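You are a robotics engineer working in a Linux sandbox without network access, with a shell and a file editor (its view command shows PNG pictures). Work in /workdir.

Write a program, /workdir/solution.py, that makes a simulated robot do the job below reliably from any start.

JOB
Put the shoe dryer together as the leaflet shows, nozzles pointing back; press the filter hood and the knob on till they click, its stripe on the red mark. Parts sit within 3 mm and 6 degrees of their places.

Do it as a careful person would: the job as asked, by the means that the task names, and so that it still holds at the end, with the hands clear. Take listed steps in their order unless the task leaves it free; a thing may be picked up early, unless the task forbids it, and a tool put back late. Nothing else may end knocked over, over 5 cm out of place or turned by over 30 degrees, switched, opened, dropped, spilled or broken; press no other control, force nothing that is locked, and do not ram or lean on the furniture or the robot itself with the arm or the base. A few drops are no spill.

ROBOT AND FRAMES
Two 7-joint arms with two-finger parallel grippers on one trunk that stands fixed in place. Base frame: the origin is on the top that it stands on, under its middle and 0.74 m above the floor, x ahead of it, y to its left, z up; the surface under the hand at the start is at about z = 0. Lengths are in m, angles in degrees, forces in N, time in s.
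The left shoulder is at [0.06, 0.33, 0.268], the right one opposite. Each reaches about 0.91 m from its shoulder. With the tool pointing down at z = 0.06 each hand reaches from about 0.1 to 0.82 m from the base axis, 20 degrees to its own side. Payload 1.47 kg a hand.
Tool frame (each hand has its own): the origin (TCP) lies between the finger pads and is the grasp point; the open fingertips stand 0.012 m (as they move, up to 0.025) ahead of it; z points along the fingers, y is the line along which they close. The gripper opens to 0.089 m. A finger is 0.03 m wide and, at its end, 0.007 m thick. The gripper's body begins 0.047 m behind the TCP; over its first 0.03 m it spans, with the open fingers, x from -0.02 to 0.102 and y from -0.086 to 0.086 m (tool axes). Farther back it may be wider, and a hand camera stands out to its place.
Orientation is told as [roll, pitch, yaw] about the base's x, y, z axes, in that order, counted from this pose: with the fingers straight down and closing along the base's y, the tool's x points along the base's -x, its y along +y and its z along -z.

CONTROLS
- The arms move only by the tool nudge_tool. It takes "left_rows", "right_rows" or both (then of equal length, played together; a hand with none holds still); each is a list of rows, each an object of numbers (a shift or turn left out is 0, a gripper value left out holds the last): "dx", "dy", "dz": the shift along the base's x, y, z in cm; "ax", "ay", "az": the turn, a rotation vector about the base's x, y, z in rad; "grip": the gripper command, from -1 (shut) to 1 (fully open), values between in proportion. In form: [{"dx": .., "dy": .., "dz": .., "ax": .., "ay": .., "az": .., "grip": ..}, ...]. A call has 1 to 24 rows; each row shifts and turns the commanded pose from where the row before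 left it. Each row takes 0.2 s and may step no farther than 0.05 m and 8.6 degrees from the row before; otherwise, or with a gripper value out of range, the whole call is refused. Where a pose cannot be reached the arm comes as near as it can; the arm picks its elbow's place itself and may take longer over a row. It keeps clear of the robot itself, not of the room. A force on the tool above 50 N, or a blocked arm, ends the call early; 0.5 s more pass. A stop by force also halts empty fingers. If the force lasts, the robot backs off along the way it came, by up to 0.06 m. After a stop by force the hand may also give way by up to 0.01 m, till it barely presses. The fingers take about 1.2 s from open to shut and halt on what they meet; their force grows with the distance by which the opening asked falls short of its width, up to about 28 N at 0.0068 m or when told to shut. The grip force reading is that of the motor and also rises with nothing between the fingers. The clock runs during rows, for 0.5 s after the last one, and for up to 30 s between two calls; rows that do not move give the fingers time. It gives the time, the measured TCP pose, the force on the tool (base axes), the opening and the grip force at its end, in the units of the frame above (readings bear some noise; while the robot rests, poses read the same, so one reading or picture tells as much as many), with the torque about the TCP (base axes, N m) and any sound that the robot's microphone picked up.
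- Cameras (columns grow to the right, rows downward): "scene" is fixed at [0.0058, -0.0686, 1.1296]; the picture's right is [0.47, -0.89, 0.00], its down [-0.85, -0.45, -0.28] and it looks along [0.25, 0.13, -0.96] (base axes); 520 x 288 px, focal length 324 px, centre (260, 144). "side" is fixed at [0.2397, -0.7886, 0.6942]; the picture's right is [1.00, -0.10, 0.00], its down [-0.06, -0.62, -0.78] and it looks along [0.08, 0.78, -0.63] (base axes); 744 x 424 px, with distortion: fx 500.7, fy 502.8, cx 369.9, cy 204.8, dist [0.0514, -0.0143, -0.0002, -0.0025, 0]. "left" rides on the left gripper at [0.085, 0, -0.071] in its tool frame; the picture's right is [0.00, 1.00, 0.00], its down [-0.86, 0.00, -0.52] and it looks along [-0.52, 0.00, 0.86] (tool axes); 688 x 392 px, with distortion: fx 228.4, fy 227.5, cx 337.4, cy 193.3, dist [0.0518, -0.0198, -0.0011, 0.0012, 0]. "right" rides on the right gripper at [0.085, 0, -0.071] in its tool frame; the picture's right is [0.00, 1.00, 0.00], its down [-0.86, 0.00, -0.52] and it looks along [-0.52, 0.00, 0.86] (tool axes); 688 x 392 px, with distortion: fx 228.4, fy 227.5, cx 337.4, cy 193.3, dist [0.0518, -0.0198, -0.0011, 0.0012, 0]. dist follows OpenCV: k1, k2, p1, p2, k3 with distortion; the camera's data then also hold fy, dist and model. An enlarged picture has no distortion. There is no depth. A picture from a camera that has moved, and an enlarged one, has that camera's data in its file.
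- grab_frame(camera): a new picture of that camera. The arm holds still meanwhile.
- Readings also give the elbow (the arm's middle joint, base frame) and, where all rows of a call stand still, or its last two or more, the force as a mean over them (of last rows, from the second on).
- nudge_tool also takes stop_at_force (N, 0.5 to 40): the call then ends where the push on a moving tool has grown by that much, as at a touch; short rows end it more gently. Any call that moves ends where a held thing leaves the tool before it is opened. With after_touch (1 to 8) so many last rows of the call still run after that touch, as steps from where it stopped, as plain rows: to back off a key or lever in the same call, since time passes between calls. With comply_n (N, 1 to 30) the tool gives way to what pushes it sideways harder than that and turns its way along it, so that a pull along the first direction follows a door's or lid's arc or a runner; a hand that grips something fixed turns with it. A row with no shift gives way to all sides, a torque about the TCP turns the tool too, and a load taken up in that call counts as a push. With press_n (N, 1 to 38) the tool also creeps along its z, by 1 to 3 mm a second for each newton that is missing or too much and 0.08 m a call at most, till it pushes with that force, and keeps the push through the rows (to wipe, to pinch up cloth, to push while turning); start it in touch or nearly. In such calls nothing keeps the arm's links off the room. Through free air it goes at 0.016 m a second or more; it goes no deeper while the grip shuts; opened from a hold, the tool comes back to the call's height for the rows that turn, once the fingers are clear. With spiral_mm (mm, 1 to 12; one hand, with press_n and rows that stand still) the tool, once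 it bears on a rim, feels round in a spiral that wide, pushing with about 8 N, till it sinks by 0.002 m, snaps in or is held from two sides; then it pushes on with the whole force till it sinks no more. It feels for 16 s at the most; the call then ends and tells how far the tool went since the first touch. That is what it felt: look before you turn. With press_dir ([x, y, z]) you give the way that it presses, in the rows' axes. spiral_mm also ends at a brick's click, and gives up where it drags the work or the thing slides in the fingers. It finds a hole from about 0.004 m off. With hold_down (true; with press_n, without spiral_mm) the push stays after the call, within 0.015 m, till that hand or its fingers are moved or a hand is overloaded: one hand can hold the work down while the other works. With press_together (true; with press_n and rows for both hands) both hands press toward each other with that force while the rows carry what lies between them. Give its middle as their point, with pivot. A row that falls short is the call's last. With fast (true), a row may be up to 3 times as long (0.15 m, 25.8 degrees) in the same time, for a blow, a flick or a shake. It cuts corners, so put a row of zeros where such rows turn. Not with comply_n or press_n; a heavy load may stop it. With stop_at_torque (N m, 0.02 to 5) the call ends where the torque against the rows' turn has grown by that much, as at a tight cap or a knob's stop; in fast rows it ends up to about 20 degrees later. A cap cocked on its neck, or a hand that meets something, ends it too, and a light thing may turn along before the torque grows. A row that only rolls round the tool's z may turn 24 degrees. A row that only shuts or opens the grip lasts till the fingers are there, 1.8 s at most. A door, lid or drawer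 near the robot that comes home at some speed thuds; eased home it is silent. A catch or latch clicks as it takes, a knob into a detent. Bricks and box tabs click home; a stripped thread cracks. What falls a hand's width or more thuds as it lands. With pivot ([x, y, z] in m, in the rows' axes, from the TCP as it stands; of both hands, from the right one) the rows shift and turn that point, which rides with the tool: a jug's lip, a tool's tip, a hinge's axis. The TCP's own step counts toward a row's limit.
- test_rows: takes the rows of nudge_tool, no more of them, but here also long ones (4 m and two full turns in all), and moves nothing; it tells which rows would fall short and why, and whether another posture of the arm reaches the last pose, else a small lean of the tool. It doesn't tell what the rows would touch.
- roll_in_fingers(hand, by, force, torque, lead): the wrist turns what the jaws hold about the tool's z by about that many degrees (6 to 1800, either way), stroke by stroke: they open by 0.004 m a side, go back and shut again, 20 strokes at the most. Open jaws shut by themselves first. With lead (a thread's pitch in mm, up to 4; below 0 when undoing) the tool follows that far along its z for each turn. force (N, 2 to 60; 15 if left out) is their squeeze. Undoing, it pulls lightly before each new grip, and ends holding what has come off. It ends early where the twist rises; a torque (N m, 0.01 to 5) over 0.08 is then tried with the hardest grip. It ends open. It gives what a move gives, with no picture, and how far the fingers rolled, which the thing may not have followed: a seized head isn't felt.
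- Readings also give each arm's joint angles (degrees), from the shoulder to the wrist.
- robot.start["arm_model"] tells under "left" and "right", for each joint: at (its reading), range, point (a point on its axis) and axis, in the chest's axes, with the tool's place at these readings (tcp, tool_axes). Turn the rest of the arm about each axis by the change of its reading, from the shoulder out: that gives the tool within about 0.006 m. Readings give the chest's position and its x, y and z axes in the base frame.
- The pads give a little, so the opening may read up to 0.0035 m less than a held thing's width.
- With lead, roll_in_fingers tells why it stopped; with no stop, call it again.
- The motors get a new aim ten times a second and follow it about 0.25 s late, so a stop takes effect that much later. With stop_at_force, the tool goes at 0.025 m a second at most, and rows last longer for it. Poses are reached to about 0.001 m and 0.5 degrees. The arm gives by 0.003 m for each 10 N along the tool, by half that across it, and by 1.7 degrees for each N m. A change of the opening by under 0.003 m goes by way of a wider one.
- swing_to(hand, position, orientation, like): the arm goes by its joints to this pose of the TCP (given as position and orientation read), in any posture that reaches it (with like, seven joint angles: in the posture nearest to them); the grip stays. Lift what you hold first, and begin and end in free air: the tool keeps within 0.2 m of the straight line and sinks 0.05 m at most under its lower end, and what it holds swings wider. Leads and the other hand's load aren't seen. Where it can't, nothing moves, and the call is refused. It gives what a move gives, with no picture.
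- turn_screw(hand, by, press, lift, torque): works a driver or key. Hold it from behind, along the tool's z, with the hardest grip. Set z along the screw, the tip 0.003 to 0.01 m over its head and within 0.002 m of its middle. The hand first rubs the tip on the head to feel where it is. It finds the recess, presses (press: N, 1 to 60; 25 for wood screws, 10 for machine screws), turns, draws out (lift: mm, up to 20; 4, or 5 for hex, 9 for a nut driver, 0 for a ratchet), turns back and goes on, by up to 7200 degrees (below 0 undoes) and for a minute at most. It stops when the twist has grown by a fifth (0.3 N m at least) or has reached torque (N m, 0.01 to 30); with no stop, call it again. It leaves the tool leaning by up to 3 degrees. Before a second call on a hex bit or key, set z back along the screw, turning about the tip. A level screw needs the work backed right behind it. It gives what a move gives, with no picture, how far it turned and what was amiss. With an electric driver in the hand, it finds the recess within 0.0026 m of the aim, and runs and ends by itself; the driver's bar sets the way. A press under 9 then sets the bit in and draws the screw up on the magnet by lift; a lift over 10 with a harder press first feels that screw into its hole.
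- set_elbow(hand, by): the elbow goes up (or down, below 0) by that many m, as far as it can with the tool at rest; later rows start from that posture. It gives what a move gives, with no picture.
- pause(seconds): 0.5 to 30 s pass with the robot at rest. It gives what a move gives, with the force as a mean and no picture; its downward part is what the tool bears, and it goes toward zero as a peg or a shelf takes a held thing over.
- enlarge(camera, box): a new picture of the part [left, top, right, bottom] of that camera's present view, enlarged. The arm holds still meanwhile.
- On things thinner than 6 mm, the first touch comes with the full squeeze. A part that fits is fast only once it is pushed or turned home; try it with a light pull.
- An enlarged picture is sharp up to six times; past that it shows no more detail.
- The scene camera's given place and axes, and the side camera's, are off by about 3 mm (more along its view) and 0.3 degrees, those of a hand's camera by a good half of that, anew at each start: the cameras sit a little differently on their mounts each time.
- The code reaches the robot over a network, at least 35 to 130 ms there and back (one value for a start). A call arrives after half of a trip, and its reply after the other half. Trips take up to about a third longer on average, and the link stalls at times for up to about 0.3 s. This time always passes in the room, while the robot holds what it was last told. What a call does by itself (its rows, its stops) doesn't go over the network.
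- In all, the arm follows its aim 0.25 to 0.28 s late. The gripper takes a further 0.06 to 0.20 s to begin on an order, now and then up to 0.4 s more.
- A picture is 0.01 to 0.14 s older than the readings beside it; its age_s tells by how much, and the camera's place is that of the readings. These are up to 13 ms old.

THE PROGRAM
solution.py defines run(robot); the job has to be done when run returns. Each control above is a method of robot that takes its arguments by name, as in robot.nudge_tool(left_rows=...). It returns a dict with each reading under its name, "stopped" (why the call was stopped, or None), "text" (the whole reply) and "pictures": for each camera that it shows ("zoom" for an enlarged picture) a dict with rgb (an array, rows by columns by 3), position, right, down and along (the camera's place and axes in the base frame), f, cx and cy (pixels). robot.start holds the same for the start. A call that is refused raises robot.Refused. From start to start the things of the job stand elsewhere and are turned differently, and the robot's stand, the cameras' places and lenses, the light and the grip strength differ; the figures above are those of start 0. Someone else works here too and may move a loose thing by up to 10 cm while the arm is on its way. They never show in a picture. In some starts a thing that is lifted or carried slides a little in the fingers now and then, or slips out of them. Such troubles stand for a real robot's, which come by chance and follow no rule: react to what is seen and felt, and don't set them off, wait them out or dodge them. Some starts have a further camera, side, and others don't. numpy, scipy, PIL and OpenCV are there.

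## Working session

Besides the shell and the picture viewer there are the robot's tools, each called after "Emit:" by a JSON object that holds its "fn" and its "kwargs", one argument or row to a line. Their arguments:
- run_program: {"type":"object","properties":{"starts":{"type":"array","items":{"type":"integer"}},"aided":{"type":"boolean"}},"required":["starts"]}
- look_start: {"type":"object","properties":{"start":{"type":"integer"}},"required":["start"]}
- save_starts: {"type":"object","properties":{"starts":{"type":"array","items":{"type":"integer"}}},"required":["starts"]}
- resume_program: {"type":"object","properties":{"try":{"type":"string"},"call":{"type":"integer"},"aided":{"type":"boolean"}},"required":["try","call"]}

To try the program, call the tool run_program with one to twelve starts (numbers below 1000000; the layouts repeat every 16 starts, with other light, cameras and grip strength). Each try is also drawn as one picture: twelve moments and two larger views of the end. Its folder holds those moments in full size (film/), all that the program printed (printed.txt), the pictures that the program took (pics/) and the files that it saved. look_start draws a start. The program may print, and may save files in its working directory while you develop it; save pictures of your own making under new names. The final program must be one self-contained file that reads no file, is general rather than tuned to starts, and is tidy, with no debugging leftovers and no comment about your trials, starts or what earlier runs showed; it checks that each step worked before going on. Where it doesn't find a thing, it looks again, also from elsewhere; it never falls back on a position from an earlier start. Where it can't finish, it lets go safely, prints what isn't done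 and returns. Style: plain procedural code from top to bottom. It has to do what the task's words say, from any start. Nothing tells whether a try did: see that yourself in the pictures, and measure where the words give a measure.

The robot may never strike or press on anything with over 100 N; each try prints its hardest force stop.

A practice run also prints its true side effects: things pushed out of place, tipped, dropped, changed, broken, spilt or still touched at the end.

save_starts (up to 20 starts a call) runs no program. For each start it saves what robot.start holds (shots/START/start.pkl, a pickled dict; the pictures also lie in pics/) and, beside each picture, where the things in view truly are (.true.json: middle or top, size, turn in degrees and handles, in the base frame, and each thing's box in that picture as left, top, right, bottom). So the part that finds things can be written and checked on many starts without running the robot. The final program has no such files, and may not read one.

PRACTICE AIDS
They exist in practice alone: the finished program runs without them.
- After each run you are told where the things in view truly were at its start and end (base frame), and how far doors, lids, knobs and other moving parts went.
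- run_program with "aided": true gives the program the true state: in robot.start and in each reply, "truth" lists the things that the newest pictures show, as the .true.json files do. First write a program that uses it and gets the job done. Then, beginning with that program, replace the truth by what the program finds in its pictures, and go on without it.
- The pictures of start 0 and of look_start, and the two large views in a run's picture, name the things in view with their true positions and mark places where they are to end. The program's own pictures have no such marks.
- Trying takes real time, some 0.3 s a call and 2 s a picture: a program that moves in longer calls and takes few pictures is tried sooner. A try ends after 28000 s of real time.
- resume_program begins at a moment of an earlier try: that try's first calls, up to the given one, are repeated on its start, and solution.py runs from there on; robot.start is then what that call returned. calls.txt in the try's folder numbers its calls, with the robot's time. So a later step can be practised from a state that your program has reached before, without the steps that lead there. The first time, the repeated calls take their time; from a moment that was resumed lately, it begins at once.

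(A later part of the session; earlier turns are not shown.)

```bash
cd /workdir; cat src/a_models.py src/b_arm.py
```

```text
"""Put the shoe dryer together.

The hand cameras survey the table, and the outline of each part is fitted to their pictures. Then, in the
leaflet's order, each part is looked at, picked up, measured in the fingers, set into its place and checked.
Lengths are in mm, angles in degrees, and poses are 4 x 4 matrices in the base frame.
"""
import re
from itertools import product
from types import SimpleNamespace

import cv2
import numpy as np
from numpy.linalg import inv, norm
from scipy.spatial import ConvexHull
from scipy.spatial.transform import Rotation

S = SimpleNamespace()  # the robot, its latest readings and what is known of the table
SIDE = {"left": 1, "right": -1}


class Trouble(Exception):
    """A step didn't work."""


def need(condition, complaint):
    if not condition:
        raise Trouble(complaint)


# ---------------------------------------------------------------- poses

def turn(axis, degrees):
    return Rotation.from_rotvec(np.multiply.outer(degrees, np.eye(3)["xyz".index(axis)]), degrees=True).as_matrix()


def pose(position=(0, 0, 0), rotation=np.eye(3)):
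    T = np.eye(4)
    T[:3, :3], T[:3, 3] = rotation, position
    return T


def level(x, y, z=0, yaw=0):
    return pose((x, y, z), turn("z", yaw))


def pointing_down(yaw, pitch=0):
    return turn("z", yaw) @ turn("y", pitch + 180)


def raised(T, by):
    return level(0, 0, by) @ T


def twist(x):
    """The pose for a shift and a rotation vector, given as six numbers."""
    return pose(x[:3], Rotation.from_rotvec(x[3:6], degrees=True).as_matrix())


def moved(T, points):
    return np.asarray(points, float) @ T[:3, :3].T + T[:3, 3]


def apart(A, B):
    """The shift and the rotation vector that lead from pose A to pose B."""
    return B[:3, 3] - A[:3, 3], Rotation.from_matrix(B[:3, :3] @ A[:3, :3].T).as_rotvec(degrees=True)


def unit(v):
    return v / np.maximum(norm(v, axis=-1, keepdims=True), 1e-9)


# ---------------------------------------------------------------- the shapes of the parts

# How red, green and blue change across an edge, from outside to inside. ANY stands for any change.
LIGHT, DARK, ANY = (0.3, 0.4, 0.3), (-0.3, -0.4, -0.3), (0, 0, 0)
RED, TEAL, PURPLE, YELLOW, PALE = (1, -1, 0), (-1, 0.5, 0.5), (0.2, -1, 0.8), (0.5, 0.5, -1), (0, 0, 1)


def ring(width, length, radius, z, x=0, y=0):
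    """A level rectangle with rounded corners."""
    radius = min(radius, width / 2 - 0.02, length / 2 - 0.02)
    angle = np.radians(np.add.outer([0, 90, 180, 270], np.linspace(0, 90, 7))).ravel()
    return np.c_[x + np.repeat([1, -1, -1, 1], 7) * (width / 2 - radius) + radius * np.cos(angle),
                 y + np.repeat([1, 1, -1, -1], 7) * (length / 2 - radius) + radius * np.sin(angle), np.full(28, z)]


def disc(radius, z, x=0, y=0):
    return ring(2 * radius, 2 * radius, radius, z, x, y)


def bar(width, length, z, x=0, y=0):
    return np.array([[1, 1, 0], [-1, 1, 0], [-1, -1, 0], [1, -1, 0]]) * [width / 2, length / 2, 0] + [x, y, z]


def mark(corners, colour, facing=(0, 0, 1), scale=0):
    """The edges of a patch, each as start, end, its two faces' normals, colour and the pixels a mm it takes to see it."""
    rest = np.tile([*facing, *np.negative(facing), *colour, scale], (len(corners), 1))
    return np.c_[corners, np.roll(corners, -1, 0), rest]


def outline(rings, colour):
    """The edges of the body through these rings. One shows where its first face is seen and its second is not."""
    here = np.array(rings)
    ahead = np.roll(here, -1, 1)
    sides = unit(np.cross(ahead[1:] - here[:-1], here[1:] - ahead[:-1]))
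    ends = unit(np.cross(here, ahead).sum(1, keepdims=True)).repeat(here.shape[1], 1)
    faces = np.concatenate([-ends[:1], sides, ends[-1:]])
    around = np.concatenate([here, ahead, faces[1:], faces[:-1]], 2)
    along = np.concatenate([here[:-1], here[1:], np.roll(sides, 1, 1), sides], 2)
    edges = np.concatenate([around, along]).reshape(-1, 12)
    edges = np.r_[edges, edges[:, [3, 4, 5, 0, 1, 2, 9, 10, 11, 6, 7, 8]]]
    return np.c_[edges, np.tile([*colour, 0], (len(edges), 1))]


def convex(points):
    middle = points.mean(0)
    return SimpleNamespace(points=points, planes=np.unique(ConvexHull(points).equations.round(4), axis=0),
                           middle=middle, radius=norm(points - middle, axis=1).max())


def shape(name, bodies, edges, **more):
    """A kind of thing: convex pieces that fill it, and points 1.5 mm apart along its edges."""
    edges = np.concatenate(edges)
    step = edges[:, 3:6] - edges[:, :3]
    counts = np.round(norm(step, axis=1) / 1.5 + 0.3).astype(int)
    which = np.repeat(np.arange(len(edges)), counts)
    share = np.concatenate([(np.arange(n) + 0.5) / n for n in counts if n])[:, None]
    pieces = [convex(np.concatenate(rings[i:i + 2])) for rings in bodies for i in range(len(rings) - 1)
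              if abs(rings[i + 1][:, 2].mean() - rings[i][:, 2].mean()) > 0.1]
    corners = np.concatenate([piece.points for piece in pieces])
    return SimpleNamespace(name=name, pieces=pieces, corners=corners, middle=(corners.min(0) + corners.max(0)) / 2,
                           points=edges[which, :3] + share * step[which], tangents=unit(step[which]),
                           front=edges[which, 6:9], back=edges[which, 9:12], colours=edges[which, 12:15],
                           scales=edges[which, 15], **more)


def rests(sides):
    """The ways in which a prism can rest, each as a tip about x after a turn about its own axis."""
    return [(0, 0)] + [(90, spin) for spin in range(0, 360, 360 // sides)] + [(180, 0)]


def resting(kind, tip, spin):
    """The pose of a part that rests like this on the table, with its middle over the origin."""
    T = pose(rotation=turn("x", tip) @ turn("z", spin))
    return level(*-moved(T, kind.middle)[:2], -moved(T, kind.corners)[:, 2].min()) @ T


DECK = 56
TRAY, WELL, DIAL = (-88, -42), (12, -42), (95, -42)
SOCKETS = [(-117, 40), (-39, 40), (39, 40), (117, 40)]


def base_shape():
    body = [ring(308.4, 162.6, 21.4, 4), ring(308.4, 162.6, 21.4, 53.8), ring(305, 159.2, 19.7, DECK)]
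    bodies, edges = [body], [outline(body, DARK), mark(moved(level(*DIAL), bar(2.7, 7.8, DECK, 0, 21.2)), RED)]
    edges += [mark(moved(level(*DIAL, 0, -30 * i), bar(1.3, 4.3, DECK, 0, 19.4)), LIGHT) for i in range(1, 10)]
    collars = [(TRAY, 76.2, 46.3, 8.1, 1.8, 66), (WELL, 33.2, 33.2, 16.6, 2.1, 72)]
    for at, width, length, radius, wall, top in collars + [(at, 40.8, 54.8, 16.5, 1.55, 76) for at in SOCKETS]:
        bodies.append([ring(width, length, radius, z, *at) for z in (DECK, top)])
        edges += [mark(bodies[-1][1], LIGHT), mark(ring(width - 2 * wall, length - 2 * wall, radius - wall, top, *at), DARK)]
    return shape("base", bodies, edges, symmetry=360)


def filter_shape():
    body = [ring(69.8, 39.8, 4.9, z) for z in (0, 20.2)]
    pleats = [mark(bar(3.0, 31.7, 20.4, 4.84 * i), PALE, scale=1) for i in range(-6, 7)]
    return shape("filter", [body], [outline(body, YELLOW)] + pleats, symmetry=180, entry=10, rests=rests(4),
                 grips=[(0, 40, 0, 11.5, 0), (90, 70, 0, 11.5, 1.5)], waists=[(0, 40, 0, 10), (90, 70, 0, 10)])


def hood_shape():
    body = [ring(83, 53, 11.5, 0), ring(83, 53, 11.5, 23.4), ring(80.1, 50.1, 10, 24.9)]
    slots = [mark(bar(3.64, 34, 25, 7.5 * i), DARK) for i in range(-4, 5)]
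    hollow = mark(ring(78, 48, 9, 0)[::-1], DARK, (0, 0, -1))
    return shape("filter hood", [body], [outline(body, ANY), hollow] + slots, symmetry=180, entry=20, rests=rests(4),
                 grips=[(0, 53, 0, 6, 0), (90, 83, 0, 6, 6)], waists=[(0, 53, 0, 12), (90, 83, 0, 12)])


def cartridge_shape():
    body = [disc(12.5, 0), disc(12.5, 32.5), disc(10.9, 32.51), disc(10.9, 39.5)]
    return shape("cartridge", [body], [outline(body, PURPLE)], symmetry=30, entry=16, rests=rests(12),
                 grips=[(yaw, 25, 0, 19, 0) for yaw in range(0, 180, 30)],
                 waists=[(yaw, 25, 0, 20) for yaw in range(0, 180, 30)])


def knob_shape():
    body = [disc(15.9, 0), disc(15.9, 16.8), disc(15.2, 17.8)]
    stripe, hole = mark(bar(2.53, 10.56, 18.4, 0, 8.3), PALE), mark(disc(4, 0)[::-1], DARK, (0, 0, -1))
    return shape("knob", [body], [outline(body, RED), stripe, hole], symmetry=360, entry=10, rests=rests(8),
                 grips=[(yaw, 32, 0, 4, 0) for yaw in range(0, 180, 45)],
                 waists=[(yaw, 32, 0, 9) for yaw in range(0, 180, 45)])


def tube_shape(name, shoulder):
    body = [ring(34, 48, 13, 0), ring(34, 48, 13, shoulder), ring(28.4, 42.2, 10, shoulder + 0.01),
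            ring(28.4, 42.2, 10, shoulder + 11), ring(26.4, 40.2, 9, shoulder + 13.8)]
    return shape(name, [body], [outline(body, ANY), mark(ring(22, 36, 7, shoulder + 14), DARK)],
                 symmetry=180, entry=20, rests=rests(4), shoulder=shoulder,
                 grips=[(90, 34, 0, shoulder - 28, 0), (0, 48, 0, shoulder - 28, 0.3),
                        (90, 34, 0, shoulder - 14, 1.5), (0, 48, 0, shoulder - 14, 1.8),
                        (90, 34, -8, shoulder - 16, 4), (90, 34, 8, shoulder - 16, 4)],
                 waists=[(yaw, width, 0, shoulder - below) for yaw, width in ((0, 48), (90, 34)) for below in (15, 40)])


def nozzle_shape():
    """The spout points along y."""
    sections = [(0, 0, 0, 49.4, 35.8, 13.6), (0.1, 29.9, 0, 49.8, 36.3, 14.3), (4.8, 43.5, 22.6, 47.2, 37.4, 14.2),
                (17.8, 56.8, 43.4, 38.7, 40.1, 12), (37.75, 67.7, 63.1, 25, 42.8, 6.5),
                (56, 75, 67, 18.25, 39.2, 4.8), (64, 77.9, 70.1, 13.5, 26.9, 5.1)]
    body = [moved(pose((0, y, z), turn("x", -lean)), ring(width, length, radius, 0))
            for y, z, lean, length, width, radius in sections]
    line = np.array([(0, 2.8, 70.1), (0, 30.7, 80.9), (0, 51.8, 85.35)])
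    slots = [mark(np.r_[line + (x + 1, 0, 0), line[::-1] + (x - 1, 0, 0)], (0, -0.5, -0.5), (0, -0.3, 0.95))
             for x in (-7.04, 0, 7.04)]
    socket = mark(ring(30.5, 44.5, 11, 0)[::-1], DARK, (0, 0, -1))
    return shape("nozzle", [body], [outline(body, TEAL), socket] + slots, symmetry=360, entry=14,
                 rests=[(0, 0), (30, 0), (-60, 0), (90, 90), (90, 270), (136, 0)],
                 grips=[(90, 40, 2, 22, 0), (90, 40, 4, 30, 1)], waists=[(90, 40, 6, 40), (90, 37, 2, 28), (0, 53, 1.7, 15)])


# symmetry: the smallest turn that leaves a part as it was; entry: how far it slides in or on;
# grips: the closing direction, the width there, the place along y, the fingertips' height and a cost;
# waists: where to hold it when it has fallen, as closing direction, width, and the place along y and z.
BASE, FILTER, HOOD, CARTRIDGE, KNOB = base_shape(), filter_shape(), hood_shape(), cartridge_shape(), knob_shape()
LONG_TUBE, SHORT_TUBE, NOZZLE = tube_shape("long tube", 125), tube_shape("short tube", 75), nozzle_shape()
COLUMN = SimpleNamespace(pieces=[convex(np.r_[disc(66, 0), disc(66, 330)])])
POST = SimpleNamespace(pieces=[convex(np.r_[disc(50, 0), disc(50, 100)]),
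                               convex(np.r_[ring(190, 48, 8, 100, -27), ring(190, 48, 8, 148, -27)]),
                               convex(np.r_[ring(120, 46, 23, 148, -37), ring(120, 46, 23, 900, -37)])])


# ---------------------------------------------------------------- the shape of the hand

FULL_OPENING = 88.8


def tips_ahead(opening):
    """How far the fingertips stand ahead of the TCP: the fingers swing on links."""
    return np.sqrt(55 ** 2 - (opening / 2 - 9) ** 2) - 30


def finger_boxes(narrow, wide):
    """The room that the fingers and their links take between two openings, as opposite corners."""
    boxes = []
    for side in (1, -1):
        for near, far, thick in ((0, 10, 7), (10, 38, 14), (38, 46, 21), (46, 57, 35), (57, 100, 50)):
            inner = narrow / 2 if near < 38 else narrow / 2 - 2 * (near - 38)
            boxes.append([(-15, side * inner, tips_ahead(wide) - far),
                          (15, side * min(wide / 2 + thick, 88), tips_ahead(narrow) - near)])
    return boxes


HAND_BOXES = [[(-25, -54, -100), (32, 54, -45)], [(-40, -54, -250), (40, 54, -100)], [(-58, -20, -122), (-30, 20, -78)],
              [(72, -23, -98), (112, 23, -60)], [(32, -10, -125), (80, 10, -85)]]


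def box_points(box, spacing):
    """Points all over a box's surface."""
    lines = [np.linspace(a, b, int(abs(b - a) / spacing) + 2) for a, b in zip(*box)]
    points = np.stack(np.meshgrid(*lines), -1).reshape(-1, 3)
    return points[(np.isclose(points, box[0]) | np.isclose(points, box[1])).any(1)]


def finger_pieces(width):
    """The palm, the fingers and their links, as far as they block the hand camera's view."""
    half, tip = width / 2, tips_ahead(width)
    finger = [(half + 0.5, tip - 1), (half + 6, tip - 1), (half + 13, tip - 24), (half + 14, tip - 42), (half + 0.5, tip - 42)]
    link = [(half + 3, tip - 42), (half + 10, tip - 36), (half + 18, tip - 42), (half + 30, tip - 57), (60, -62), (18, -60)]
    return [convex(box_points([(-22, -54, -100), (23, 54, -48)], 1000))] + [
        convex(np.array([(x, side * y, z) for x in (-14.5, 14.5) for y, z in corners]))
        for corners in (finger, link) for side in (1, -1)]


def hand_points(narrow, wide):
    return np.concatenate([box_points(box, 8) for box in finger_boxes(narrow, wide)]
                          + [box_points(box, 14) for box in HAND_BOXES])


# ---------------------------------------------------------------- the arms

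# Joints 5 and 6 are kept well inside their ranges, so that the wrist never has to flip over.
JOINT_RANGE = np.array([[-175, 175], [-116, 118], [-175, 175], [-3, 181], [-100, 100], [0, 178], [-175, 175]])
UPPER_ARM, FOREARM, WRIST = np.array([52.5, 0, 293]), np.array([-77.6, 0, 342.5]), np.array([-76, 0, 246.8])
TRAVEL_HEIGHT = 420


def shoulder(hand):
    return np.array([60, 330 * SIDE[hand], 268])


def command(name, **arguments):
    reply = getattr(S.robot, name)(**arguments)
    if "left_position" in reply:
        S.readings = reply
    for sound in re.findall(r"\b(snap|click|pop)\b", " ".join(re.findall("heard:.*", reply["text"]))):
        S.clicked = sound != "pop"
    dev_call(name, arguments, reply)  #dev
    return reply


def tool(hand):
    lean = Rotation.from_euler("xyz", S.readings[hand + "_orientation"], degrees=True).as_matrix()
    return pose(1000 * np.array(S.readings[hand + "_position"]), lean @ pointing_down(0))


def opening(hand):
    return 1000 * S.readings[hand + "_opening"]


def joints(hand):
    return np.array(S.readings[hand + "_joint angles"], float)


def arm_at(hand, angles):
    """The elbow, the wrist and the tool's pose at these joint angles."""
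    q = np.array(angles)
    q[::2] *= -SIDE[hand]
    upper = turn("z", q[0]) @ turn("y", q[1]) @ turn("z", q[2])
    fore = upper @ turn("y", q[3])
    last = fore @ turn("z", q[4]) @ turn("y", q[5])
    elbow, wrist, tcp = shoulder(hand) + np.cumsum([upper @ UPPER_ARM, fore @ FOREARM, last @ WRIST], 0)
    return elbow, wrist, pose(tcp, last @ turn("z", q[6] - 180))


def postures(hand, T):
    """The joint angles that reach a pose, and how awkward each set is, the easiest first."""
    q7 = np.arange(-174.0, 175, 3)
    wrist = T[:3, :3] @ turn("z", 180 - q7)
    reach = T[:3, 3] - wrist @ WRIST - shoulder(hand)
    bend = ((reach ** 2).sum(1) - UPPER_ARM @ UPPER_ARM - FOREARM @ FOREARM) / (2 * norm(UPPER_ARM) * norm(FOREARM))
    q4 = np.degrees(np.arccos(bend.clip(-1, 1)) + np.arctan2(*UPPER_ARM[::2]) - np.arctan2(*FOREARM[::2]))
    in_fore, in_wrist = turn("y", -q4) @ UPPER_ARM + FOREARM, np.einsum("nji,nj->ni", wrist, reach)
    slope = in_fore[:, 2] / np.hypot(in_wrist[:, 0], in_wrist[:, 2])
    q6 = np.degrees(-np.arccos(slope.clip(-1, 1)) - np.arctan2(in_wrist[:, 0], in_wrist[:, 2]))
    across = np.einsum("nij,nj->ni", turn("y", q6), in_wrist)
    q5 = np.degrees(np.arctan2(0, in_fore[:, 0]) - np.arctan2(across[:, 1], across[:, 0]))
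    upper = wrist @ turn("y", -q6) @ turn("z", -q5) @ turn("y", -q4)
    q1, q2, q3 = np.degrees([np.arctan2(upper[:, 1, 2], upper[:, 0, 2]), np.arccos(upper[:, 2, 2].clip(-1, 1)),
                             np.arctan2(upper[:, 2, 1], -upper[:, 2, 0])])
    q = np.r_[np.c_[q1, q2, q3, q4, q5, q6, q7], np.c_[q1 + 180, -q2, q3 + 180, q4, q5, q6, q7]]
    q[:, ::2] = (180 - SIDE[hand] * q[:, ::2]) % 360 - 180
    q[:, 5] = (q[:, 5] + 135) % 360 - 135
    room = np.minimum(q - JOINT_RANGE[:, 0], JOINT_RANGE[:, 1] - q).min(1)
    cost = ((q[:, [2, 4]] / 70) ** 2).sum(1) + (np.maximum(0, 15 - room) / 8) ** 2 + (q[:, 0] / 200) ** 2
    cost[(room < 2) | np.tile((abs(bend) > 0.97) | (abs(slope) > 1), 2)] = np.inf
    order = np.argsort(cost)[:np.isfinite(cost).sum()]
    return q[order], cost[order]


def nearest_posture(hand, T, like):
    q, cost = postures(hand, T)
    return q[np.argmin(norm(q - like, axis=1) / 30 + cost)] if len(q) else None


def rows_between(A, B, step, angle=6):
    """Rows that lead straight from one pose to another, in steps of at most this length and angle."""
    shift, spin = apart(A, B)
    count = int(max(norm(shift) / step, norm(spin) / angle)) + 1
    values = np.r_[shift / 10, np.radians(spin)] / count
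    return [dict(zip(("dx", "dy", "dz", "ax", "ay", "az"), values.tolist()))] * count


def in_reach(hand, T):
    """Whether the robot says that the arm, in the posture planned for it, can go down to this pose from above."""
    above = nearest_posture(hand, raised(T, 120), postures(hand, T)[0][0])
    way = [tool(hand)] + [arm_at(hand, q)[2] for q in np.linspace(joints(hand), above, 9)[1:]]
    way += [raised(T, by) for by in (90, 60, 30, 0)]
    rows = [rows_between(A, B, 5000, 360)[0] for A, B in zip(way, way[1:])]
    short = re.search(r"fall short: row (?:\d+, )*(\d+)", command("test_rows", **{hand + "_rows": rows})["text"])
    return not short or int(short[1]) <= len(rows) - 4


def glide(hand, T, step=30, touch=None):
    """Move straight to a pose and come to rest. Tells whether nothing stopped the hand."""
    rows = rows_between(tool(hand), T, step) + [{"dz": 0}] * 3
    guard = {"stop_at_force": touch} if touch else {}
    for first in range(0, len(rows), 24):
        if command("nudge_tool", **{hand + "_rows": rows[first:first + 24]}, **guard)["stopped"]:
            return False
    return True


def swing(hand, T, like=None):
    """Go to a pose by the joints and come to rest. Tells whether the hand got there."""
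    if like is None:
        q = postures(hand, T)[0]
        if not len(q):
            return False
        like = q[0]
    lean = Rotation.from_matrix(T[:3, :3] @ pointing_down(0).T).as_euler("xyz", degrees=True)
    try:
        reply = command("swing_to", hand=hand, position=(T[:3, 3] / 1000).tolist(), orientation=lean.tolist(),
                        like=like.tolist())
    except S.robot.Refused as refusal:
        log("swing refused", dev_sag(hand, like), joints(hand).round(), like.round())  #dev
        return False
    command("pause", seconds=0.6)
    return not reply["stopped"] and norm(apart(tool(hand), T)[0]) < 10


def set_opening(hand, width):
    grip = float(np.clip(2 * width / FULL_OPENING - 1, -1, 1))
    command("nudge_tool", **{hand + "_rows": [{"grip": grip}] + [{"dz": 0}] * 3})


def rise(hand, height):
    """Go straight up to this height, unless the hand is there already."""
    here = tool(hand)
    return here[2, 3] > height - 5 or glide(hand, raised(here, height - here[2, 3]))


def parking(hand):
    return pose((280, 450 * SIDE[hand], TRAVEL_HEIGHT), pointing_down(180))
```

```bash
cd /workdir; cat src/dev_tools.py dev/t_right3.py dev/t_sweep.py dev/pre.py dev/ev.py dev/sm.sh dev/lg.sh; ls runs | tail -8; ls runs/025*
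```

```text
import pickle, time, warnings
warnings.filterwarnings('ignore', 'Gimbal')
np.set_printoptions(precision=1, suppress=True, linewidth=220)
DEV = SimpleNamespace(shots=[], calls=0, tag='', notes=[], truth=None, file=None, first=None)
def log(*a):
    if not hasattr(S, 'robot'): return
    if DEV.file is None: DEV.file = open('log.txt', 'w', buffering=1)
    a = [round(float(v), 2) if isinstance(v, (float, np.floating)) else v for v in a]
    print('[%d %.0fs]' % (DEV.calls, S.readings['t']), *a, file=DEV.file)
def dev_call(name, arguments, reply):
    DEV.calls += 1
    if DEV.calls > LIMIT: raise DevStop()
    if reply.get('truth'):
        DEV.truth = reply['truth']; DEV.notes.append((DEV.calls, DEV.tag, DEV.truth))
    extra = [l for l in reply['text'].split('\n') if not any(l.startswith(k) for k in ('t:', 'left_', 'right_', 'chest', 'head', 'left joints', 'right joints', 'stops so far'))]
    text = ' | '.join(extra).replace("the force on the tool changed by as much as was asked; the commanded pose now lies on the row's line, as far along as the tool got", 'touch')
    if name not in ('enlarge', 'test_rows') and (extra or reply['stopped']): log('  ', name, text[:260])
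def dev_shot(shot):
    shot.tag = DEV.tag; shot.call = DEV.calls; shot.index = len(DEV.shots); shot.truth = DEV.truth
    keep = {k: v for k, v in vars(shot).items() if k not in ('smooth', 'fingers', 'rgb')}
    keep['jpg'] = cv2.imencode('.jpg', shot.rgb[..., ::-1], [cv2.IMWRITE_JPEG_QUALITY, 97, cv2.IMWRITE_JPEG_SAMPLING_FACTOR, cv2.IMWRITE_JPEG_SAMPLING_FACTOR_444])[1]
    keep['things'] = [dict(kind=t.kind.name, pose=t.pose, place=t.place, held=getattr(t, "held", None), hand=t.hand) for t in getattr(S, 'things', [])]
    DEV.shots.append(keep)
def dev_save():
    pickle.dump(dict(shots=DEV.shots, notes=DEV.notes, truth=S.robot.start.get('truth'), mount=getattr(S, 'mount', None), wall=getattr(S, 'wall', None),
                     clutter=S.clutter.astype(np.int16) if hasattr(S, 'clutter') else None), open('shots.pkl', 'wb'))
def show(T):
    return np.r_[T[:3, 3], Rotation.from_matrix(T[:3, :3]).as_euler('xyz', degrees=True)].round(2)
NAMES = {'base': 'shoe dryer base', 'short tube': 'short air tube', 'long tube': 'long air tube', 'nozzle': 'shoe nozzle', 'filter': 'air filter', 'cartridge': 'scent cartridge', 'filter hood': 'filter hood', 'knob': 'timer knob'}
def dev_error(thing, T=None):
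    if not DEV.truth: return ''
    T = thing.pose if T is None else T
    pts = moved(T, thing.kind.corners); m = moved(T, thing.kind.middle)
    ts = [t for t in (DEV.truth['things'] if isinstance(DEV.truth, dict) else DEV.truth) if t['name'] == NAMES[thing.kind.name]]
    if not ts: return 'E?'
    t = min(ts, key=lambda t: norm(1000 * np.array(t['centre']) - m)); sym = thing.kind.symmetry
    return 'E(%d %d %d|%d%s)' % (*(m - 1000 * np.array(t['centre'])).round(), round((show(T)[5] - t['yaw'] + sym / 2) % sym - sym / 2), ' tilt%d' % t['tilt'] if t['tilt'] else '')
def dev_state(hand, T):
    d, w = apart(T, tool(hand))
    return 'off', d.round(1), 'F', S.readings[hand + '_contact_force'], S.readings[hand + '_torque'], round(opening(hand), 1)
def dev_sag(hand, q):
    P = np.array([arm_at(hand, x)[2][:3, 3] for x in np.linspace(joints(hand), q, 20)]); d = P[-1] - P[0]
    t = ((P - P[0]) @ d / (d @ d + 1e-9)).clip(0, 1)
    return 'sag %d dev %d' % (min(P[0, 2], P[-1, 2]) - P[:, 2].min(), norm(P - P[0] - t[:, None] * d, axis=1).max())
def dev_final():
    if S.robot.start.get('truth') is None or not hasattr(S, 'base'): return
    command('grab_frame', camera='scene')

SLIP = 0.0
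def dev_slip(thing):
    """open the fingers on the way to the base"""
    if not hasattr(DEV, 'rng'): DEV.rng = np.random.default_rng(int(S.robot.start['pictures']['scene']['rgb'].sum())); DEV.slips = 0
    p = SLIP * (1 if thing.kind in (NOZZLE, LONG_TUBE, SHORT_TUBE, CARTRIDGE) else 0.7)
    if DEV.rng.random() > p or DEV.slips >= 6: return
    DEV.slips += 1; hand = thing.hand
    to = (S.base.pose[:3, 3] - thing.pose[:3, 3]) * (1, 1, 0)
    d = unit(to) * 3.0; n = int(np.clip(norm(to) * DEV.rng.uniform(0.0, 0.75) / 30, 1, 8))
    T = tool(hand); pts = np.r_[hand_points(opening(hand), opening(hand) + 20)[::3], moved(thing.held, thing.kind.points[::5])]
    hm = np.maximum(ground(but(thing), (24,))[0], S.clutter)
    up = max(max(depths_in(hm, moved(T, pts) + d * 10 * i).max() for i in range(n + 3)) + 35, DEV.rng.uniform(40, 90))
    if up > 200: return
    glide(hand, raised(T, up)); row = dict(dx=float(d[0]), dy=float(d[1]))
    command('nudge_tool', **{hand + '_rows': [row] * (n - 1) + [dict(row, grip=float(min(1, 2 * (opening(hand) + 20) / FULL_OPENING - 1)))] + [row] * 1})
    rise(hand, tool(hand)[2, 3] + 30); set_opening(hand, 0); log('INJECTED SLIP', thing.kind.name, up, n); still_held(thing)
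LIMIT, PRELOAD = 2600, None
class DevStop(BaseException): pass
def dev_preload():
    if not PRELOAD: return
    kinds = {k.name: k for k in [BASE] + [k for k, _ in PARTS]}
    S.things = [loose(kinds[n], np.array(T)) for n, T, p in PRELOAD['things']]; S.base = S.things[0]
    for t, (n, T, p) in zip(S.things, PRELOAD['things']):
        t.place = None if p is None else np.array(p); t.clicked = p is not None and t.kind in CLICKING
    S.mount = {h: np.array(m) for h, m in PRELOAD['mount'].items()}; S.uncalibrated = []
dev_run = run
def run(robot):
    if PRELOAD:
        robot.start['pictures'] = {c: robot.grab_frame(camera=c)['pictures'][c] for c in ('left', 'right', 'scene')}
    try:
        dev_run(robot); dev_final()
    except DevStop:
        print('stopped by the dev limit')
    finally:
        dev_save()
from t_cost import *
def story(t):
    out=[]
    for n in range(4):
        t0=time.time(); ms=sorted(righting_moves(t),key=lambda m:m.cost)
        if not ms: out.append('NONE %ds'%(time.time()-t0)); break
        m=ms[0]; tl=lambda T:int(round(np.degrees(np.arccos(np.clip(T[2,2],-1,1)))))
        out.append('%s%.0f %s lean %d>%d tilt>%d %ds'%(m.hand[0],m.cost,str(m.grasp.lean).replace(' ',''),180-tl(t.pose@m.grasp.pose),180-tl(m.to@m.grasp.pose),tl(m.to),time.time()-t0))
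        t.pose=m.to
        if m.to[2,2]>0.99: break
    return ' | '.join(out)
if __name__=='__main__':
    setup('022_start41'); base=S.base
    for name,tip,spin in [('knob',90,8),('knob',180,0),('cartridge',90,14),('cartridge',180,0),('nozzle',136,0),('nozzle',159,0),('nozzle',90,90),('nozzle',-60,0),('nozzle',30,0),('filter',180,0),('filter',90,0),('filter hood',180,0),('filter hood',90,90),('short tube',90,0),('long tube',90,90),('short tube',180,0)][int(sys.argv[1])::2]:
        k=KINDS[name]; t=loose(k,level(400,320,0,-50)@resting(k,tip,spin)); S.things=[base,t]
        print(name,tip,spin,story(t),flush=True)
from t_right3 import *
def at_call(run,call):
    d=pickle.load(open(f'/workdir/runs/{run}/shots.pkl','rb'))
    sh=next(s for s in d['shots'] if s['call']>call)
    S.things=[loose(KINDS[t['kind']],t['pose']) for t in sh['things']]; S.base=S.things[0]
    for t,u in zip(S.things,sh['things']): t.place=u['place']
    S.clutter=d['clutter'].astype(np.float32); S.wall=d['wall']; S.failed=[]; S.detour=35
def P(x): return pose(x[:3],Rotation.from_euler('xyz',x[3:],degrees=True).as_matrix())
if __name__=='__main__':
  for call,kind,x in [(1365,NOZZLE,[459.1,-81.3,51.3,138.6,0,-1.5]),(2400,NOZZLE,[455,-133,65.2,159.1,0,-1.5]),(365,CARTRIDGE,[458.3,-252.2,13.1,89.8,-0.1,-154.9])]:
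    at_call('023_start46',call); t=loose(kind,P(x)); S.things=[o for o in S.things if norm(middle_of(o)-middle_of(t))>45]+[t]
    for n in range(3):
        ms=[m for m in righting_moves(t) if m.cost<90]
        if ms: print('  ',story(t)); break
        t0=time.time(); sw=sweeps(t); print(kind.name,middle_of(t).round(),len(sw),'%ds'%(time.time()-t0),[(round(c),h,show(T).round(),s.round()) for c,h,T,s in sw[:1]])
        if not sw: break
        t.pose=pose(sw[0][3]*0.9)@t.pose
import sys,pickle
run,call,limit=sys.argv[1],int(sys.argv[2]),int(sys.argv[3])
d=pickle.load(open(f'/workdir/runs/{run}/shots.pkl','rb'))
sh=next(s for s in d['shots'] if s['call']>call)
P=dict(things=[(t['kind'],t['pose'].tolist(),None if t['place'] is None else t['place'].tolist()) for t in sh['things']],mount={h:m.tolist() for h,m in d['mount'].items()})
open('/workdir/solution.py','a').write(f'\nLIMIT, PRELOAD = {limit}, {P!r}\n')
print(sh['call'],sh['tag'],[(t['kind'],t['place'] is not None) for t in sh['things']])
import sys,glob,re,pickle,numpy as np
# summary of runs: anomalies from the log, and true motions of loose things
for d in sorted(glob.glob(f'/workdir/runs/{sys.argv[1]}*'),key=lambda d:int(d.split('start')[1])):
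    L=open(d+'/log.txt').read().split('\n')
    print('###',d.split('/')[-1],L[-2][:14])
    cur=''
    for l in L:
        if '====' in l: cur=l.split('====')[1].split('cost')[0].strip()
        f=l.split('] ',1)[-1]
        odd=any(k in l for k in ('TROUBLE','SLID','refused','blocked','spiral','top press','MISSING','pop','thud','final False','clicked','left the')) or ('stopped' in l and 'touch' not in l) or ('pushed' in l and 'hood' not in cur)
        m=re.search(r'hit (\d+)',l)
        if m and int(m.group(1))>0 and int(l[1:].split()[0])>40: odd=True
        m=re.match(r'(look|check) \[.*?\] ([-\d.]+)',f)
        if m and float(m.group(2))<0.5: odd=True
        m=re.match(r'base \[.*?\] ([-\d.]+)',f)
        if m and float(m.group(1))<0.36: odd=True
        m=re.search(r'E\((-?\d+) (-?\d+) (-?\d+)\|(-?\d+)',l)
        if m and not f.startswith('search') and (max(abs(int(m.group(1))),abs(int(m.group(2))))>2 or abs(int(m.group(4)))>2 and 'cartridge' not in cur): odd=True
        if odd: print('  ',cur[:16].ljust(16),re.sub(r' +',' ',l)[:int(sys.argv[2]) if len(sys.argv)>2 else 150])
#!/bin/bash
# short story of a run
grep -E "====|TROUBLE|INJECTED|found \[|inspect|NO WAY|drag|out of reach|refused|blocked|SLID|passed its limit|left the|thud" /workdir/runs/$1/log.txt | tr -s ' ' | sed 's/np.float64//g; s/ cost / c/; s/ width / w/; s/ lean / l/; s/ final True//; s/ final False/ VIA/' | awk -v a=${2:-0} -v b=${3:-99999} '{c=substr($1,2)+0; if (c>=a && c<=b) print}' | cut -c1-${4:-135}
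#!/bin/bash
# lg.sh run from to
awk -v a=$2 -v b=$3 '{c=substr($1,2)+0; if (c>=a && c<=b) print}' /workdir/runs/$1/log.txt | tr -s ' ' | cut -c1-${4:-170}
022_start44
023_start45
023_start46
023_start47
023_start48
023_start49
024_start47
025_start47
calls.txt
film
film.png
log.txt
pics
printed.txt
shots.pkl
solution.py
```

```bash
cd /workdir; cat src/c_eyes.py src/d_search.py
```

```text
# ---------------------------------------------------------------- pictures

def camera_pose(picture):
    return pose(1000 * np.array(picture["position"]), np.c_[picture["right"], picture["down"], picture["along"]])


def take_shot(hand, around=None):
    """An undistorted picture from a hand: its whole view, or the part of it that shows these points."""
    lens = S.robot.start["pictures"][hand]
    size = np.array(lens["rgb"].shape[1::-1])
    middle, half = size / 2, size / 2
    if around is not None:
        seen = moved(inv(tool(hand) @ S.mount[hand]), around)
        pixels = (lens["f"] * seen[:, :2] / np.maximum(seen[:, 2:], 20) + (lens["cx"], lens["cy"])).clip(0, size)
        half = size * np.clip((np.ptp(pixels, axis=0) / size).max() * 1.05, 1 / 6, 1) / 2
        middle = np.clip((pixels.min(0) + pixels.max(0)) / 2, half, size - half)
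    box = np.r_[middle - half, middle + half].round().astype(int).tolist()
    picture = command("enlarge", camera=hand, box=box)["pictures"]["zoom"]
    shot = SimpleNamespace(hand=hand, rgb=picture["rgb"], f=picture["f"], tool=tool(hand), smooth={},
                           centre=np.array([picture["cx"], picture["cy"]]) - 0.5, fingers=finger_pieces(opening(hand)))
    shot.opening = opening(hand); dev_shot(shot)  #dev
    return shot


def surroundings(T, kind, margin):
    """The corners of a box around a thing."""
    return moved(T, box_points((kind.corners.min(0) - margin, kind.corners.max(0) + margin), 1000))


def eye(shot):
    """The pose of the camera that took a shot."""
    return shot.tool @ S.mount[shot.hand]


def project(shot, points):
    seen = moved(inv(eye(shot)), points)
    return shot.centre + shot.f * seen[..., :2] / np.maximum(seen[..., 2:], 1)


def colours_at(shot, pixels, blur):
    blur = round(4 * blur) / 4
    if blur not in shot.smooth:
        shot.smooth[blur] = cv2.GaussianBlur(shot.rgb.astype(np.float32), (0, 0), blur)
    return cv2.remap(shot.smooth[blur], pixels.astype(np.float32), None, cv2.INTER_LINEAR, None, cv2.BORDER_REPLICATE)


def viewpoint(hand, target, distance, yaw, pitch):
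    """The tool pose that puts a point in the middle of the hand's picture."""
    camera = pose(rotation=pointing_down(yaw, pitch)) @ S.mount[hand]
    return pose(target - camera[:3, 3] - distance * camera[:3, 2], pointing_down(yaw, pitch))


# ---------------------------------------------------------------- fitting a shape to pictures

def hidden(pieces, T, shot, points, margin):
    """Which points lie behind these convex pieces, grown by a margin and set at pose T."""
    start = moved(inv(T), eye(shot)[:3, 3])
    rays = moved(inv(T), points) - start
    result = np.zeros(len(points), bool)
    for piece in pieces:
        share = np.clip(rays @ (piece.middle - start) / (rays ** 2).sum(1), 0, 1)
        near = norm(start + share[:, None] * rays - piece.middle, axis=1) < piece.radius + margin
        if near.any():
            slope = rays[near] @ piece.planes[:, :3].T + 1e-9
            crossing = (margin - piece.planes @ np.r_[start, 1]) / slope
            result[near] |= np.where(slope < 0, crossing, 0).max(1) < np.where(slope > 0, crossing, 1).min(1).clip(max=1)
    return result


def seen_edges(shot, kind, T, others):
    """The edge points of a thing that a picture shows, with their pixels and outward directions."""
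    sight = moved(inv(T), eye(shot)[:3, 3]) - kind.points
    index = np.flatnonzero(((kind.front * sight).sum(1) > 0) & ((kind.back * sight).sum(1) < 0))
    points = moved(T, kind.points[index])
    pixels = project(shot, points)
    scale = shot.f / moved(inv(eye(shot)), points)[:, 2]
    shown = ((pixels > 4) & (pixels < np.array(shot.rgb.shape[1::-1]) - 5)).all(1) & (scale > kind.scales[index])
    for pieces, at, margin in [(shot.fingers, shot.tool, 1.2), (kind.pieces, T, -0.6)] + [
            (other.kind.pieces, other.pose, 1) for other in others]:
        shown[shown] = ~hidden(pieces, at, shot, points[shown], margin)
    index, points, pixels, scale = index[shown], points[shown], pixels[shown], scale[shown]
    along = unit(project(shot, points + 0.1 * kind.tangents[index] @ T[:3, :3].T) - pixels)
    return SimpleNamespace(count=len(index), points=points, pixels=pixels, along=along, scale=scale,
                           outward=along @ [[0, 1], [-1, 0]], colours=kind.colours[index])


def likeness(shots, kind, T, others):
    """How well the pictures' edges run along a thing's edges, from about 0 to 1, and how many points tell."""
    marks = [np.zeros(0)]
    for shot in shots:
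        edges = seen_edges(shot, kind, T, others)
        if edges.count:
            blur = max(0.75, 0.4 * np.median(edges.scale))
            steps = blur * np.stack([edges.outward, -edges.outward, edges.along, -edges.along], 1)
            around = colours_at(shot, edges.pixels[:, None] + steps, blur)
            across, along = around[:, 1] - around[:, 0], around[:, 3] - around[:, 2]
            a, b = (across * edges.colours).sum(1), (along * edges.colours).sum(1)
            a2, b2 = (across ** 2).mean(1), (along ** 2).mean(1)
            marks.append(np.where(edges.colours.any(1), a * abs(a) / (a * a + b * b + 30), (a2 - b2) / (a2 + b2 + 30)))
    marks = np.concatenate(marks)
    return marks.sum() / (len(marks) + 10), len(marks)


def edge_offsets(shot, edges, reach):
    """How far outward of each edge point the picture's edge lies, and how clear it is."""
    span = max(2.5, reach * np.median(edges.scale))
    step = max(0.75, span / 8)
    offsets = step * np.arange(-int(span / step) - 2, int(span / step) + 3)
    line = colours_at(shot, edges.pixels[:, None] + offsets[:, None] * edges.outward[:, None], step)
    change = line[:, :-2] - line[:, 2:]
    strength = np.where(edges.colours.any(1)[:, None], (change * edges.colours[:, None]).sum(2), norm(change, axis=2) * 0.6)
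    before, here, after = strength[:, :-2], strength[:, 1:-1], strength[:, 2:]
    peaks = np.where((here >= before) & (here > after) & (here > 0), here, 0)
    best = np.arange(edges.count), (np.sqrt(peaks) * np.exp(-(offsets[2:-2] / span) ** 2)).argmax(1)
    between = (before - after)[best] / np.minimum(2 * (before - 2 * here + after)[best], -1e-6)
    return (offsets[2:-2][best[1]] + step * between.clip(-1, 1)) / edges.scale, peaks[best] ** 2 / (peaks[best] ** 2 + 36)


def leverage(frame, points, directions):
    """How far points go along these directions for each mm and degree that a frame moves."""
    R = frame[:3, :3]
    return np.c_[directions @ R, np.radians(np.cross(points - frame[:3, 3], directions) @ R)]


STANDING, LYING = (30, 30, 0, 0, 0, 30), (30, 30, 10, 10, 10, 30)


def fit(shots, kind, T, others, reaches, freedom=STANDING, frame=None, calibrate=False):
    """Move a pose until the thing's edges lie on the pictures' edges, seeking them within each reach in turn.

    freedom tells how far it may well be off, along and about the axes of the frame. With calibrate, the
    mount of the camera that took the pictures is put right as well.
    """
    frame = pose(T[:3, 3]) if frame is None else frame
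    spread = np.r_[freedom, np.array([2, 2, 3, 0.3, 0.3, 0.3]) * calibrate]
    total = np.zeros(12)
    for reach in reaches:
        rows = [np.zeros((0, 15))]
        for shot in shots:
            edges = seen_edges(shot, kind, T, others)
            if edges.count:
                offset, clear = edge_offsets(shot, edges, reach)
                slant = -((edges.pixels - shot.centre) * edges.outward).sum(1) / shot.f
                directions = np.c_[edges.outward, slant] @ eye(shot)[:3, :3].T
                rows.append(np.c_[leverage(frame, edges.points, directions), -leverage(eye(shot), edges.points, directions),
                                  offset, clear, np.hypot(0.2, 0.3 / edges.scale)])
        rows = np.concatenate(rows)
        effect, (offset, clear, noise) = rows[:, :12] * spread, rows[:, 12:].T
        x = np.zeros(12)
        for tolerance in np.geomspace(reach / 2, reach / 6, 5):
            weight = 0.1 * clear / noise ** 2 / (1 + ((offset - effect @ x) / np.maximum(noise, tolerance)) ** 2)
            x = np.linalg.solve((effect.T * weight) @ effect + np.eye(12), effect.T @ (weight * offset) - total)
        total += x
        T = frame @ twist((x * spread)[:6]) @ inv(frame) @ T
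        if calibrate:
            S.mount[shots[0].hand] = S.mount[shots[0].hand] @ twist((x * spread)[6:])
    return T


def fit_standing(shots, kind, T, others, reach):
    """Fit a thing that rests on the table, whichever way it is turned."""
    T = fit(shots, kind, T, others, (reach, reach / 2))
    middle = pose(moved(T, kind.middle))
    turns = (0, 180) if kind is BASE else range(-12 * (kind.symmetry // 24), kind.symmetry // 2, 12)
    T = likeliest(shots, kind, [middle @ level(0, 0, 0, yaw) @ inv(middle) @ T for yaw in turns], others)
    T = fit(shots, kind, T, others, (reach / 2, 3, 2))
    if kind in (FILTER, HOOD):  # their stripes also match when they are off by one or two
        T = likeliest(shots, kind, [T @ level(x, 0) for x in np.arange(-15, 15.1, 0.5)], others)
    return fit(shots, kind, T, others, (2, 1.5))


def likeliest(shots, kind, poses, others):
    return max(poses, key=lambda T: likeness(shots, kind, T, others)[0])


# ---------------------------------------------------------------- searching the table

MAP_CORNER, MAP_SIZE = np.array([-200, -900]), np.array([1200, 1800])
TALLEST, NEAR_EDGE = 280, -30


def map_shape(cell):
    return tuple(MAP_SIZE[::-1] // cell)


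def map_places(cell):
    return MAP_CORNER + cell * np.indices(map_shape(cell))[::-1].transpose(1, 2, 0)


def from_above(shot, image, z, cell, outside=0):
    """What an image of a shot holds for each cell of a map at height z."""
    plane = np.array([[cell, 0, MAP_CORNER[0]], [0, cell, MAP_CORNER[1]], [0, 0, z], [0, 0, 1]])
    lens = np.array([[shot.f, 0, shot.centre[0]], [0, shot.f, shot.centre[1]], [0, 0, 1]])
    return cv2.warpPerspective(image.astype(np.float32), lens @ (inv(eye(shot)) @ plane)[:3], map_shape(cell)[::-1],
                               flags=cv2.INTER_NEAREST | cv2.WARP_INVERSE_MAP, borderValue=outside)


def paint(image, points, value):
    """Raise an image to this value within the convex outline of the points."""
    hull = cv2.convexHull(points.round().clip(-5000, 5000).astype(np.int32))
    x, y, width, height = cv2.boundingRect(hull)
    window = image[max(y, 0):max(y + height, 0), max(x, 0):max(x + width, 0)]
    if window.size:
        inside = cv2.fillConvexPoly(np.zeros(window.shape, np.uint8), hull - (max(x, 0), max(y, 0)), 1) > 0
        window[inside] = np.maximum(window[inside], value)


def sort_colours(shot, overview):
    """Note which pixels of a wide picture pass the hand, show the table, or have the colour of each kind of part.

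    Colours are taken relative to the table's, which an overview shows.
    """
    height, width = shot.rgb.shape[:2]
    rays = (np.mgrid[:width:4, :height:4].T + 1.5 - shot.centre) / shot.f
    ends = moved(eye(shot), 200 * np.c_[rays.reshape(-1, 2), np.ones(rays.size // 2)])
    passing = ~hidden(shot.fingers, shot.tool, shot, ends, 3).reshape(rays.shape[:2])
    shot.free = np.kron(passing, np.ones((4, 4), bool))[:height, :width]
    smooth = cv2.GaussianBlur(shot.rgb, (0, 0), 0.8)
    logs = np.log(smooth + np.float32(4))
    tint = np.dstack([logs[..., 0] - logs[..., 1], logs[..., 2] - logs[..., 1], logs[..., 1]])
    if overview:
        u, v = project(shot, np.mgrid[80:500:6, -450:450:6, 0:1].reshape(3, -1).T).astype(int).T
        inside = (u >= 0) & (u < width) & (v >= 0) & (v < height)
        samples = tint[v[inside], u[inside]][shot.free[v[inside], u[inside]]]
        S.tint[shot.hand] = np.median(samples[samples[:, 1] < np.percentile(samples[:, 1], 60)], 0)
    red, blue, bright = (tint - S.tint[shot.hand]).transpose(2, 0, 1)
    spot = logs[..., 1] - np.log(cv2.medianBlur(smooth[..., 1].copy(), 61) + np.float32(4))

    def ramp(value, none, full):
        return np.clip((value - none) / (full - none), 0, 1)

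    shot.table = shot.free & (abs(red - 0.01) < 0.055) & (abs(blue + 0.02) < 0.12) & (bright > -1.1)
    grey = ramp(red, -0.3, -0.2) * ramp(red, 0.03, -0.02) * ramp(blue, 0.03, 0.11)
    yellow = ramp(abs(red - 0.02), 0.16, 0.08) * ramp(blue, 0.14, 0.07) * ramp(np.maximum(spot, -blue), 0.08, 0.22)
    shot.hues = {"base": grey * ramp(bright, 0.1, -0.3), "filter": yellow, "filter hood": grey * ramp(bright, -1, -0.6),
                 "cartridge": ramp(blue, 0.3, 0.45) * ramp(red, -0.05, 0.05), "knob": ramp(red, 0.12, 0.3) * ramp(blue, 0.4, 0.3),
                 "long tube": grey, "short tube": grey, "nozzle": ramp(red, -0.2, -0.4) * ramp(blue, 0, 0.1)}
    return shot


def guesses(shots, kind, rest, count, region):
    """Poses on the table where all pictures show a thing's colour inside it and another colour around it.

    rest is how the thing lies; region tells which cells of a 4 mm map come into question.
    """
    corners = moved(rest, kind.corners)
    radius = int(norm(corners[:, :2], axis=1).max() / 4) + 6
    heights = corners[:, 2].min() + np.ptp(corners[:, 2]) * np.array([0.2, 0.5, 0.8])
    layers = []
    for z in heights:
        votes = sum(from_above(shot, shot.hues[kind.name] * shot.free, z, 4) for shot in shots)
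        layers.append((votes / (sum(from_above(shot, shot.free, z, 4) for shot in shots) + 0.3)) ** 2)
    grid = 4 * np.mgrid[-radius:radius + 1, -radius:radius + 1].T.reshape(-1, 2)
    yaws = np.arange(0, kind.symmetry if rest[2, 2] > 0.99 else 360, 6 if kind is BASE else 20)
    matches = np.zeros((len(yaws),) + map_shape(4), np.float32)
    for match, yaw in zip(matches, yaws):
        for layer, z in zip(layers, heights):
            points = moved(inv(level(0, 0, 0, yaw) @ rest), np.c_[grid, np.full(len(grid), z)])
            gap = np.min([(points @ p.planes[:, :3].T + p.planes[:, 3]).max(1) for p in kind.pieces], 0)
            within, around = gap < 0.5, (gap > 6) & (gap < 20)
            pattern = within / max(within.sum(), 1) - around / max(around.sum(), 1)
            match += cv2.filter2D(layer, -1, pattern.reshape(2 * radius + 1, -1)) / 3
    best, found = matches.max(0) * region, []
    while len(found) < count and best.max() > 0.1:
        row, column = np.unravel_index(best.argmax(), best.shape)
        found.append(level(*(MAP_CORNER + (4 * column, 4 * row)), 0, yaws[matches[:, row, column].argmax()]) @ rest)
        cv2.circle(best, (int(column), int(row)), max(8, radius // 2), 0, -1)
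    return found


def far_edge(shots):
    """The x at which the table ends and the wall begins."""
    votes = sum(from_above(shot, shot.table, 0, 4) for shot in shots)
    table = votes > 0.4 * sum(from_above(shot, shot.free, 0, 4) for shot in shots)
    share = table[(-600 - MAP_CORNER[1]) // 4:(600 - MAP_CORNER[1]) // 4].mean(0)
    x = MAP_CORNER[0] + 4 * np.arange(len(share))
    return x[(x > 400) & ((share < 0.05) | (x == x[-1]))][0]


def clutter_map(shots, things):
    """A 2 mm map of how high anything else may stand: the room that no line of sight to the table crosses."""
    heights = np.arange(0, TALLEST, 10)
    clear = np.zeros((len(heights),) + map_shape(4), bool)
    for shot in shots:
        known = np.zeros(shot.table.shape, np.float32)
        for thing in things:
            for piece in thing.kind.pieces:
                points = moved(thing.pose, piece.points)
                paint(known, project(shot, points), points[:, 2].max())
        known = cv2.dilate(known, np.ones((7, 7)))
        table = cv2.erode(cv2.medianBlur(shot.table.astype(np.uint8), 3), np.ones((3, 3))) > 0
        ends = np.where(table, 0, np.where((known > 0) & shot.free, known, np.inf))
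        for layer, z in zip(clear, heights):
            layer |= from_above(shot, ends, z, 4, np.inf) <= z
    clutter = np.where(clear, 0, heights[:, None, None] + 10).max(0).astype(np.float32)
    clutter = cv2.resize(clutter, map_shape(2)[::-1], interpolation=cv2.INTER_NEAREST)
    unknown = widened(height_map(things + fixtures()), 14) == 0
    unknown[:, :(NEAR_EDGE - MAP_CORNER[0]) // 2] = False
    footing = ~clear[0] | ~clear[8] & (map_places(4)[..., 0] > 150)  # things stand on the table or hang low over it
    footing = cv2.resize(np.uint8(footing), map_shape(2)[::-1], interpolation=cv2.INTER_NEAREST) * unknown
    return clutter * unknown * widened(cv2.morphologyEx(footing, cv2.MORPH_OPEN, np.ones((10, 10))), 30)


def widened(heights, by):
    return cv2.dilate(heights, cv2.getStructuringElement(cv2.MORPH_ELLIPSE, (by + 1, by + 1)))


def fixtures():
    """The robot's own columns and the post of its head."""
    return [SimpleNamespace(kind=COLUMN, pose=level(*shoulder(hand)[:2])) for hand in SIDE] + [
        SimpleNamespace(kind=POST, pose=level(0, 0))]


def height_map(things):
    """A 2 mm map of how high these things stand."""
    heights = np.zeros(map_shape(2), np.float32)
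    for thing in things:
        for piece in thing.kind.pieces:
            points = moved(thing.pose, piece.points)
            paint(heights, (points[:, :2] - MAP_CORNER) / 2, points[:, 2].max())
    return heights
```

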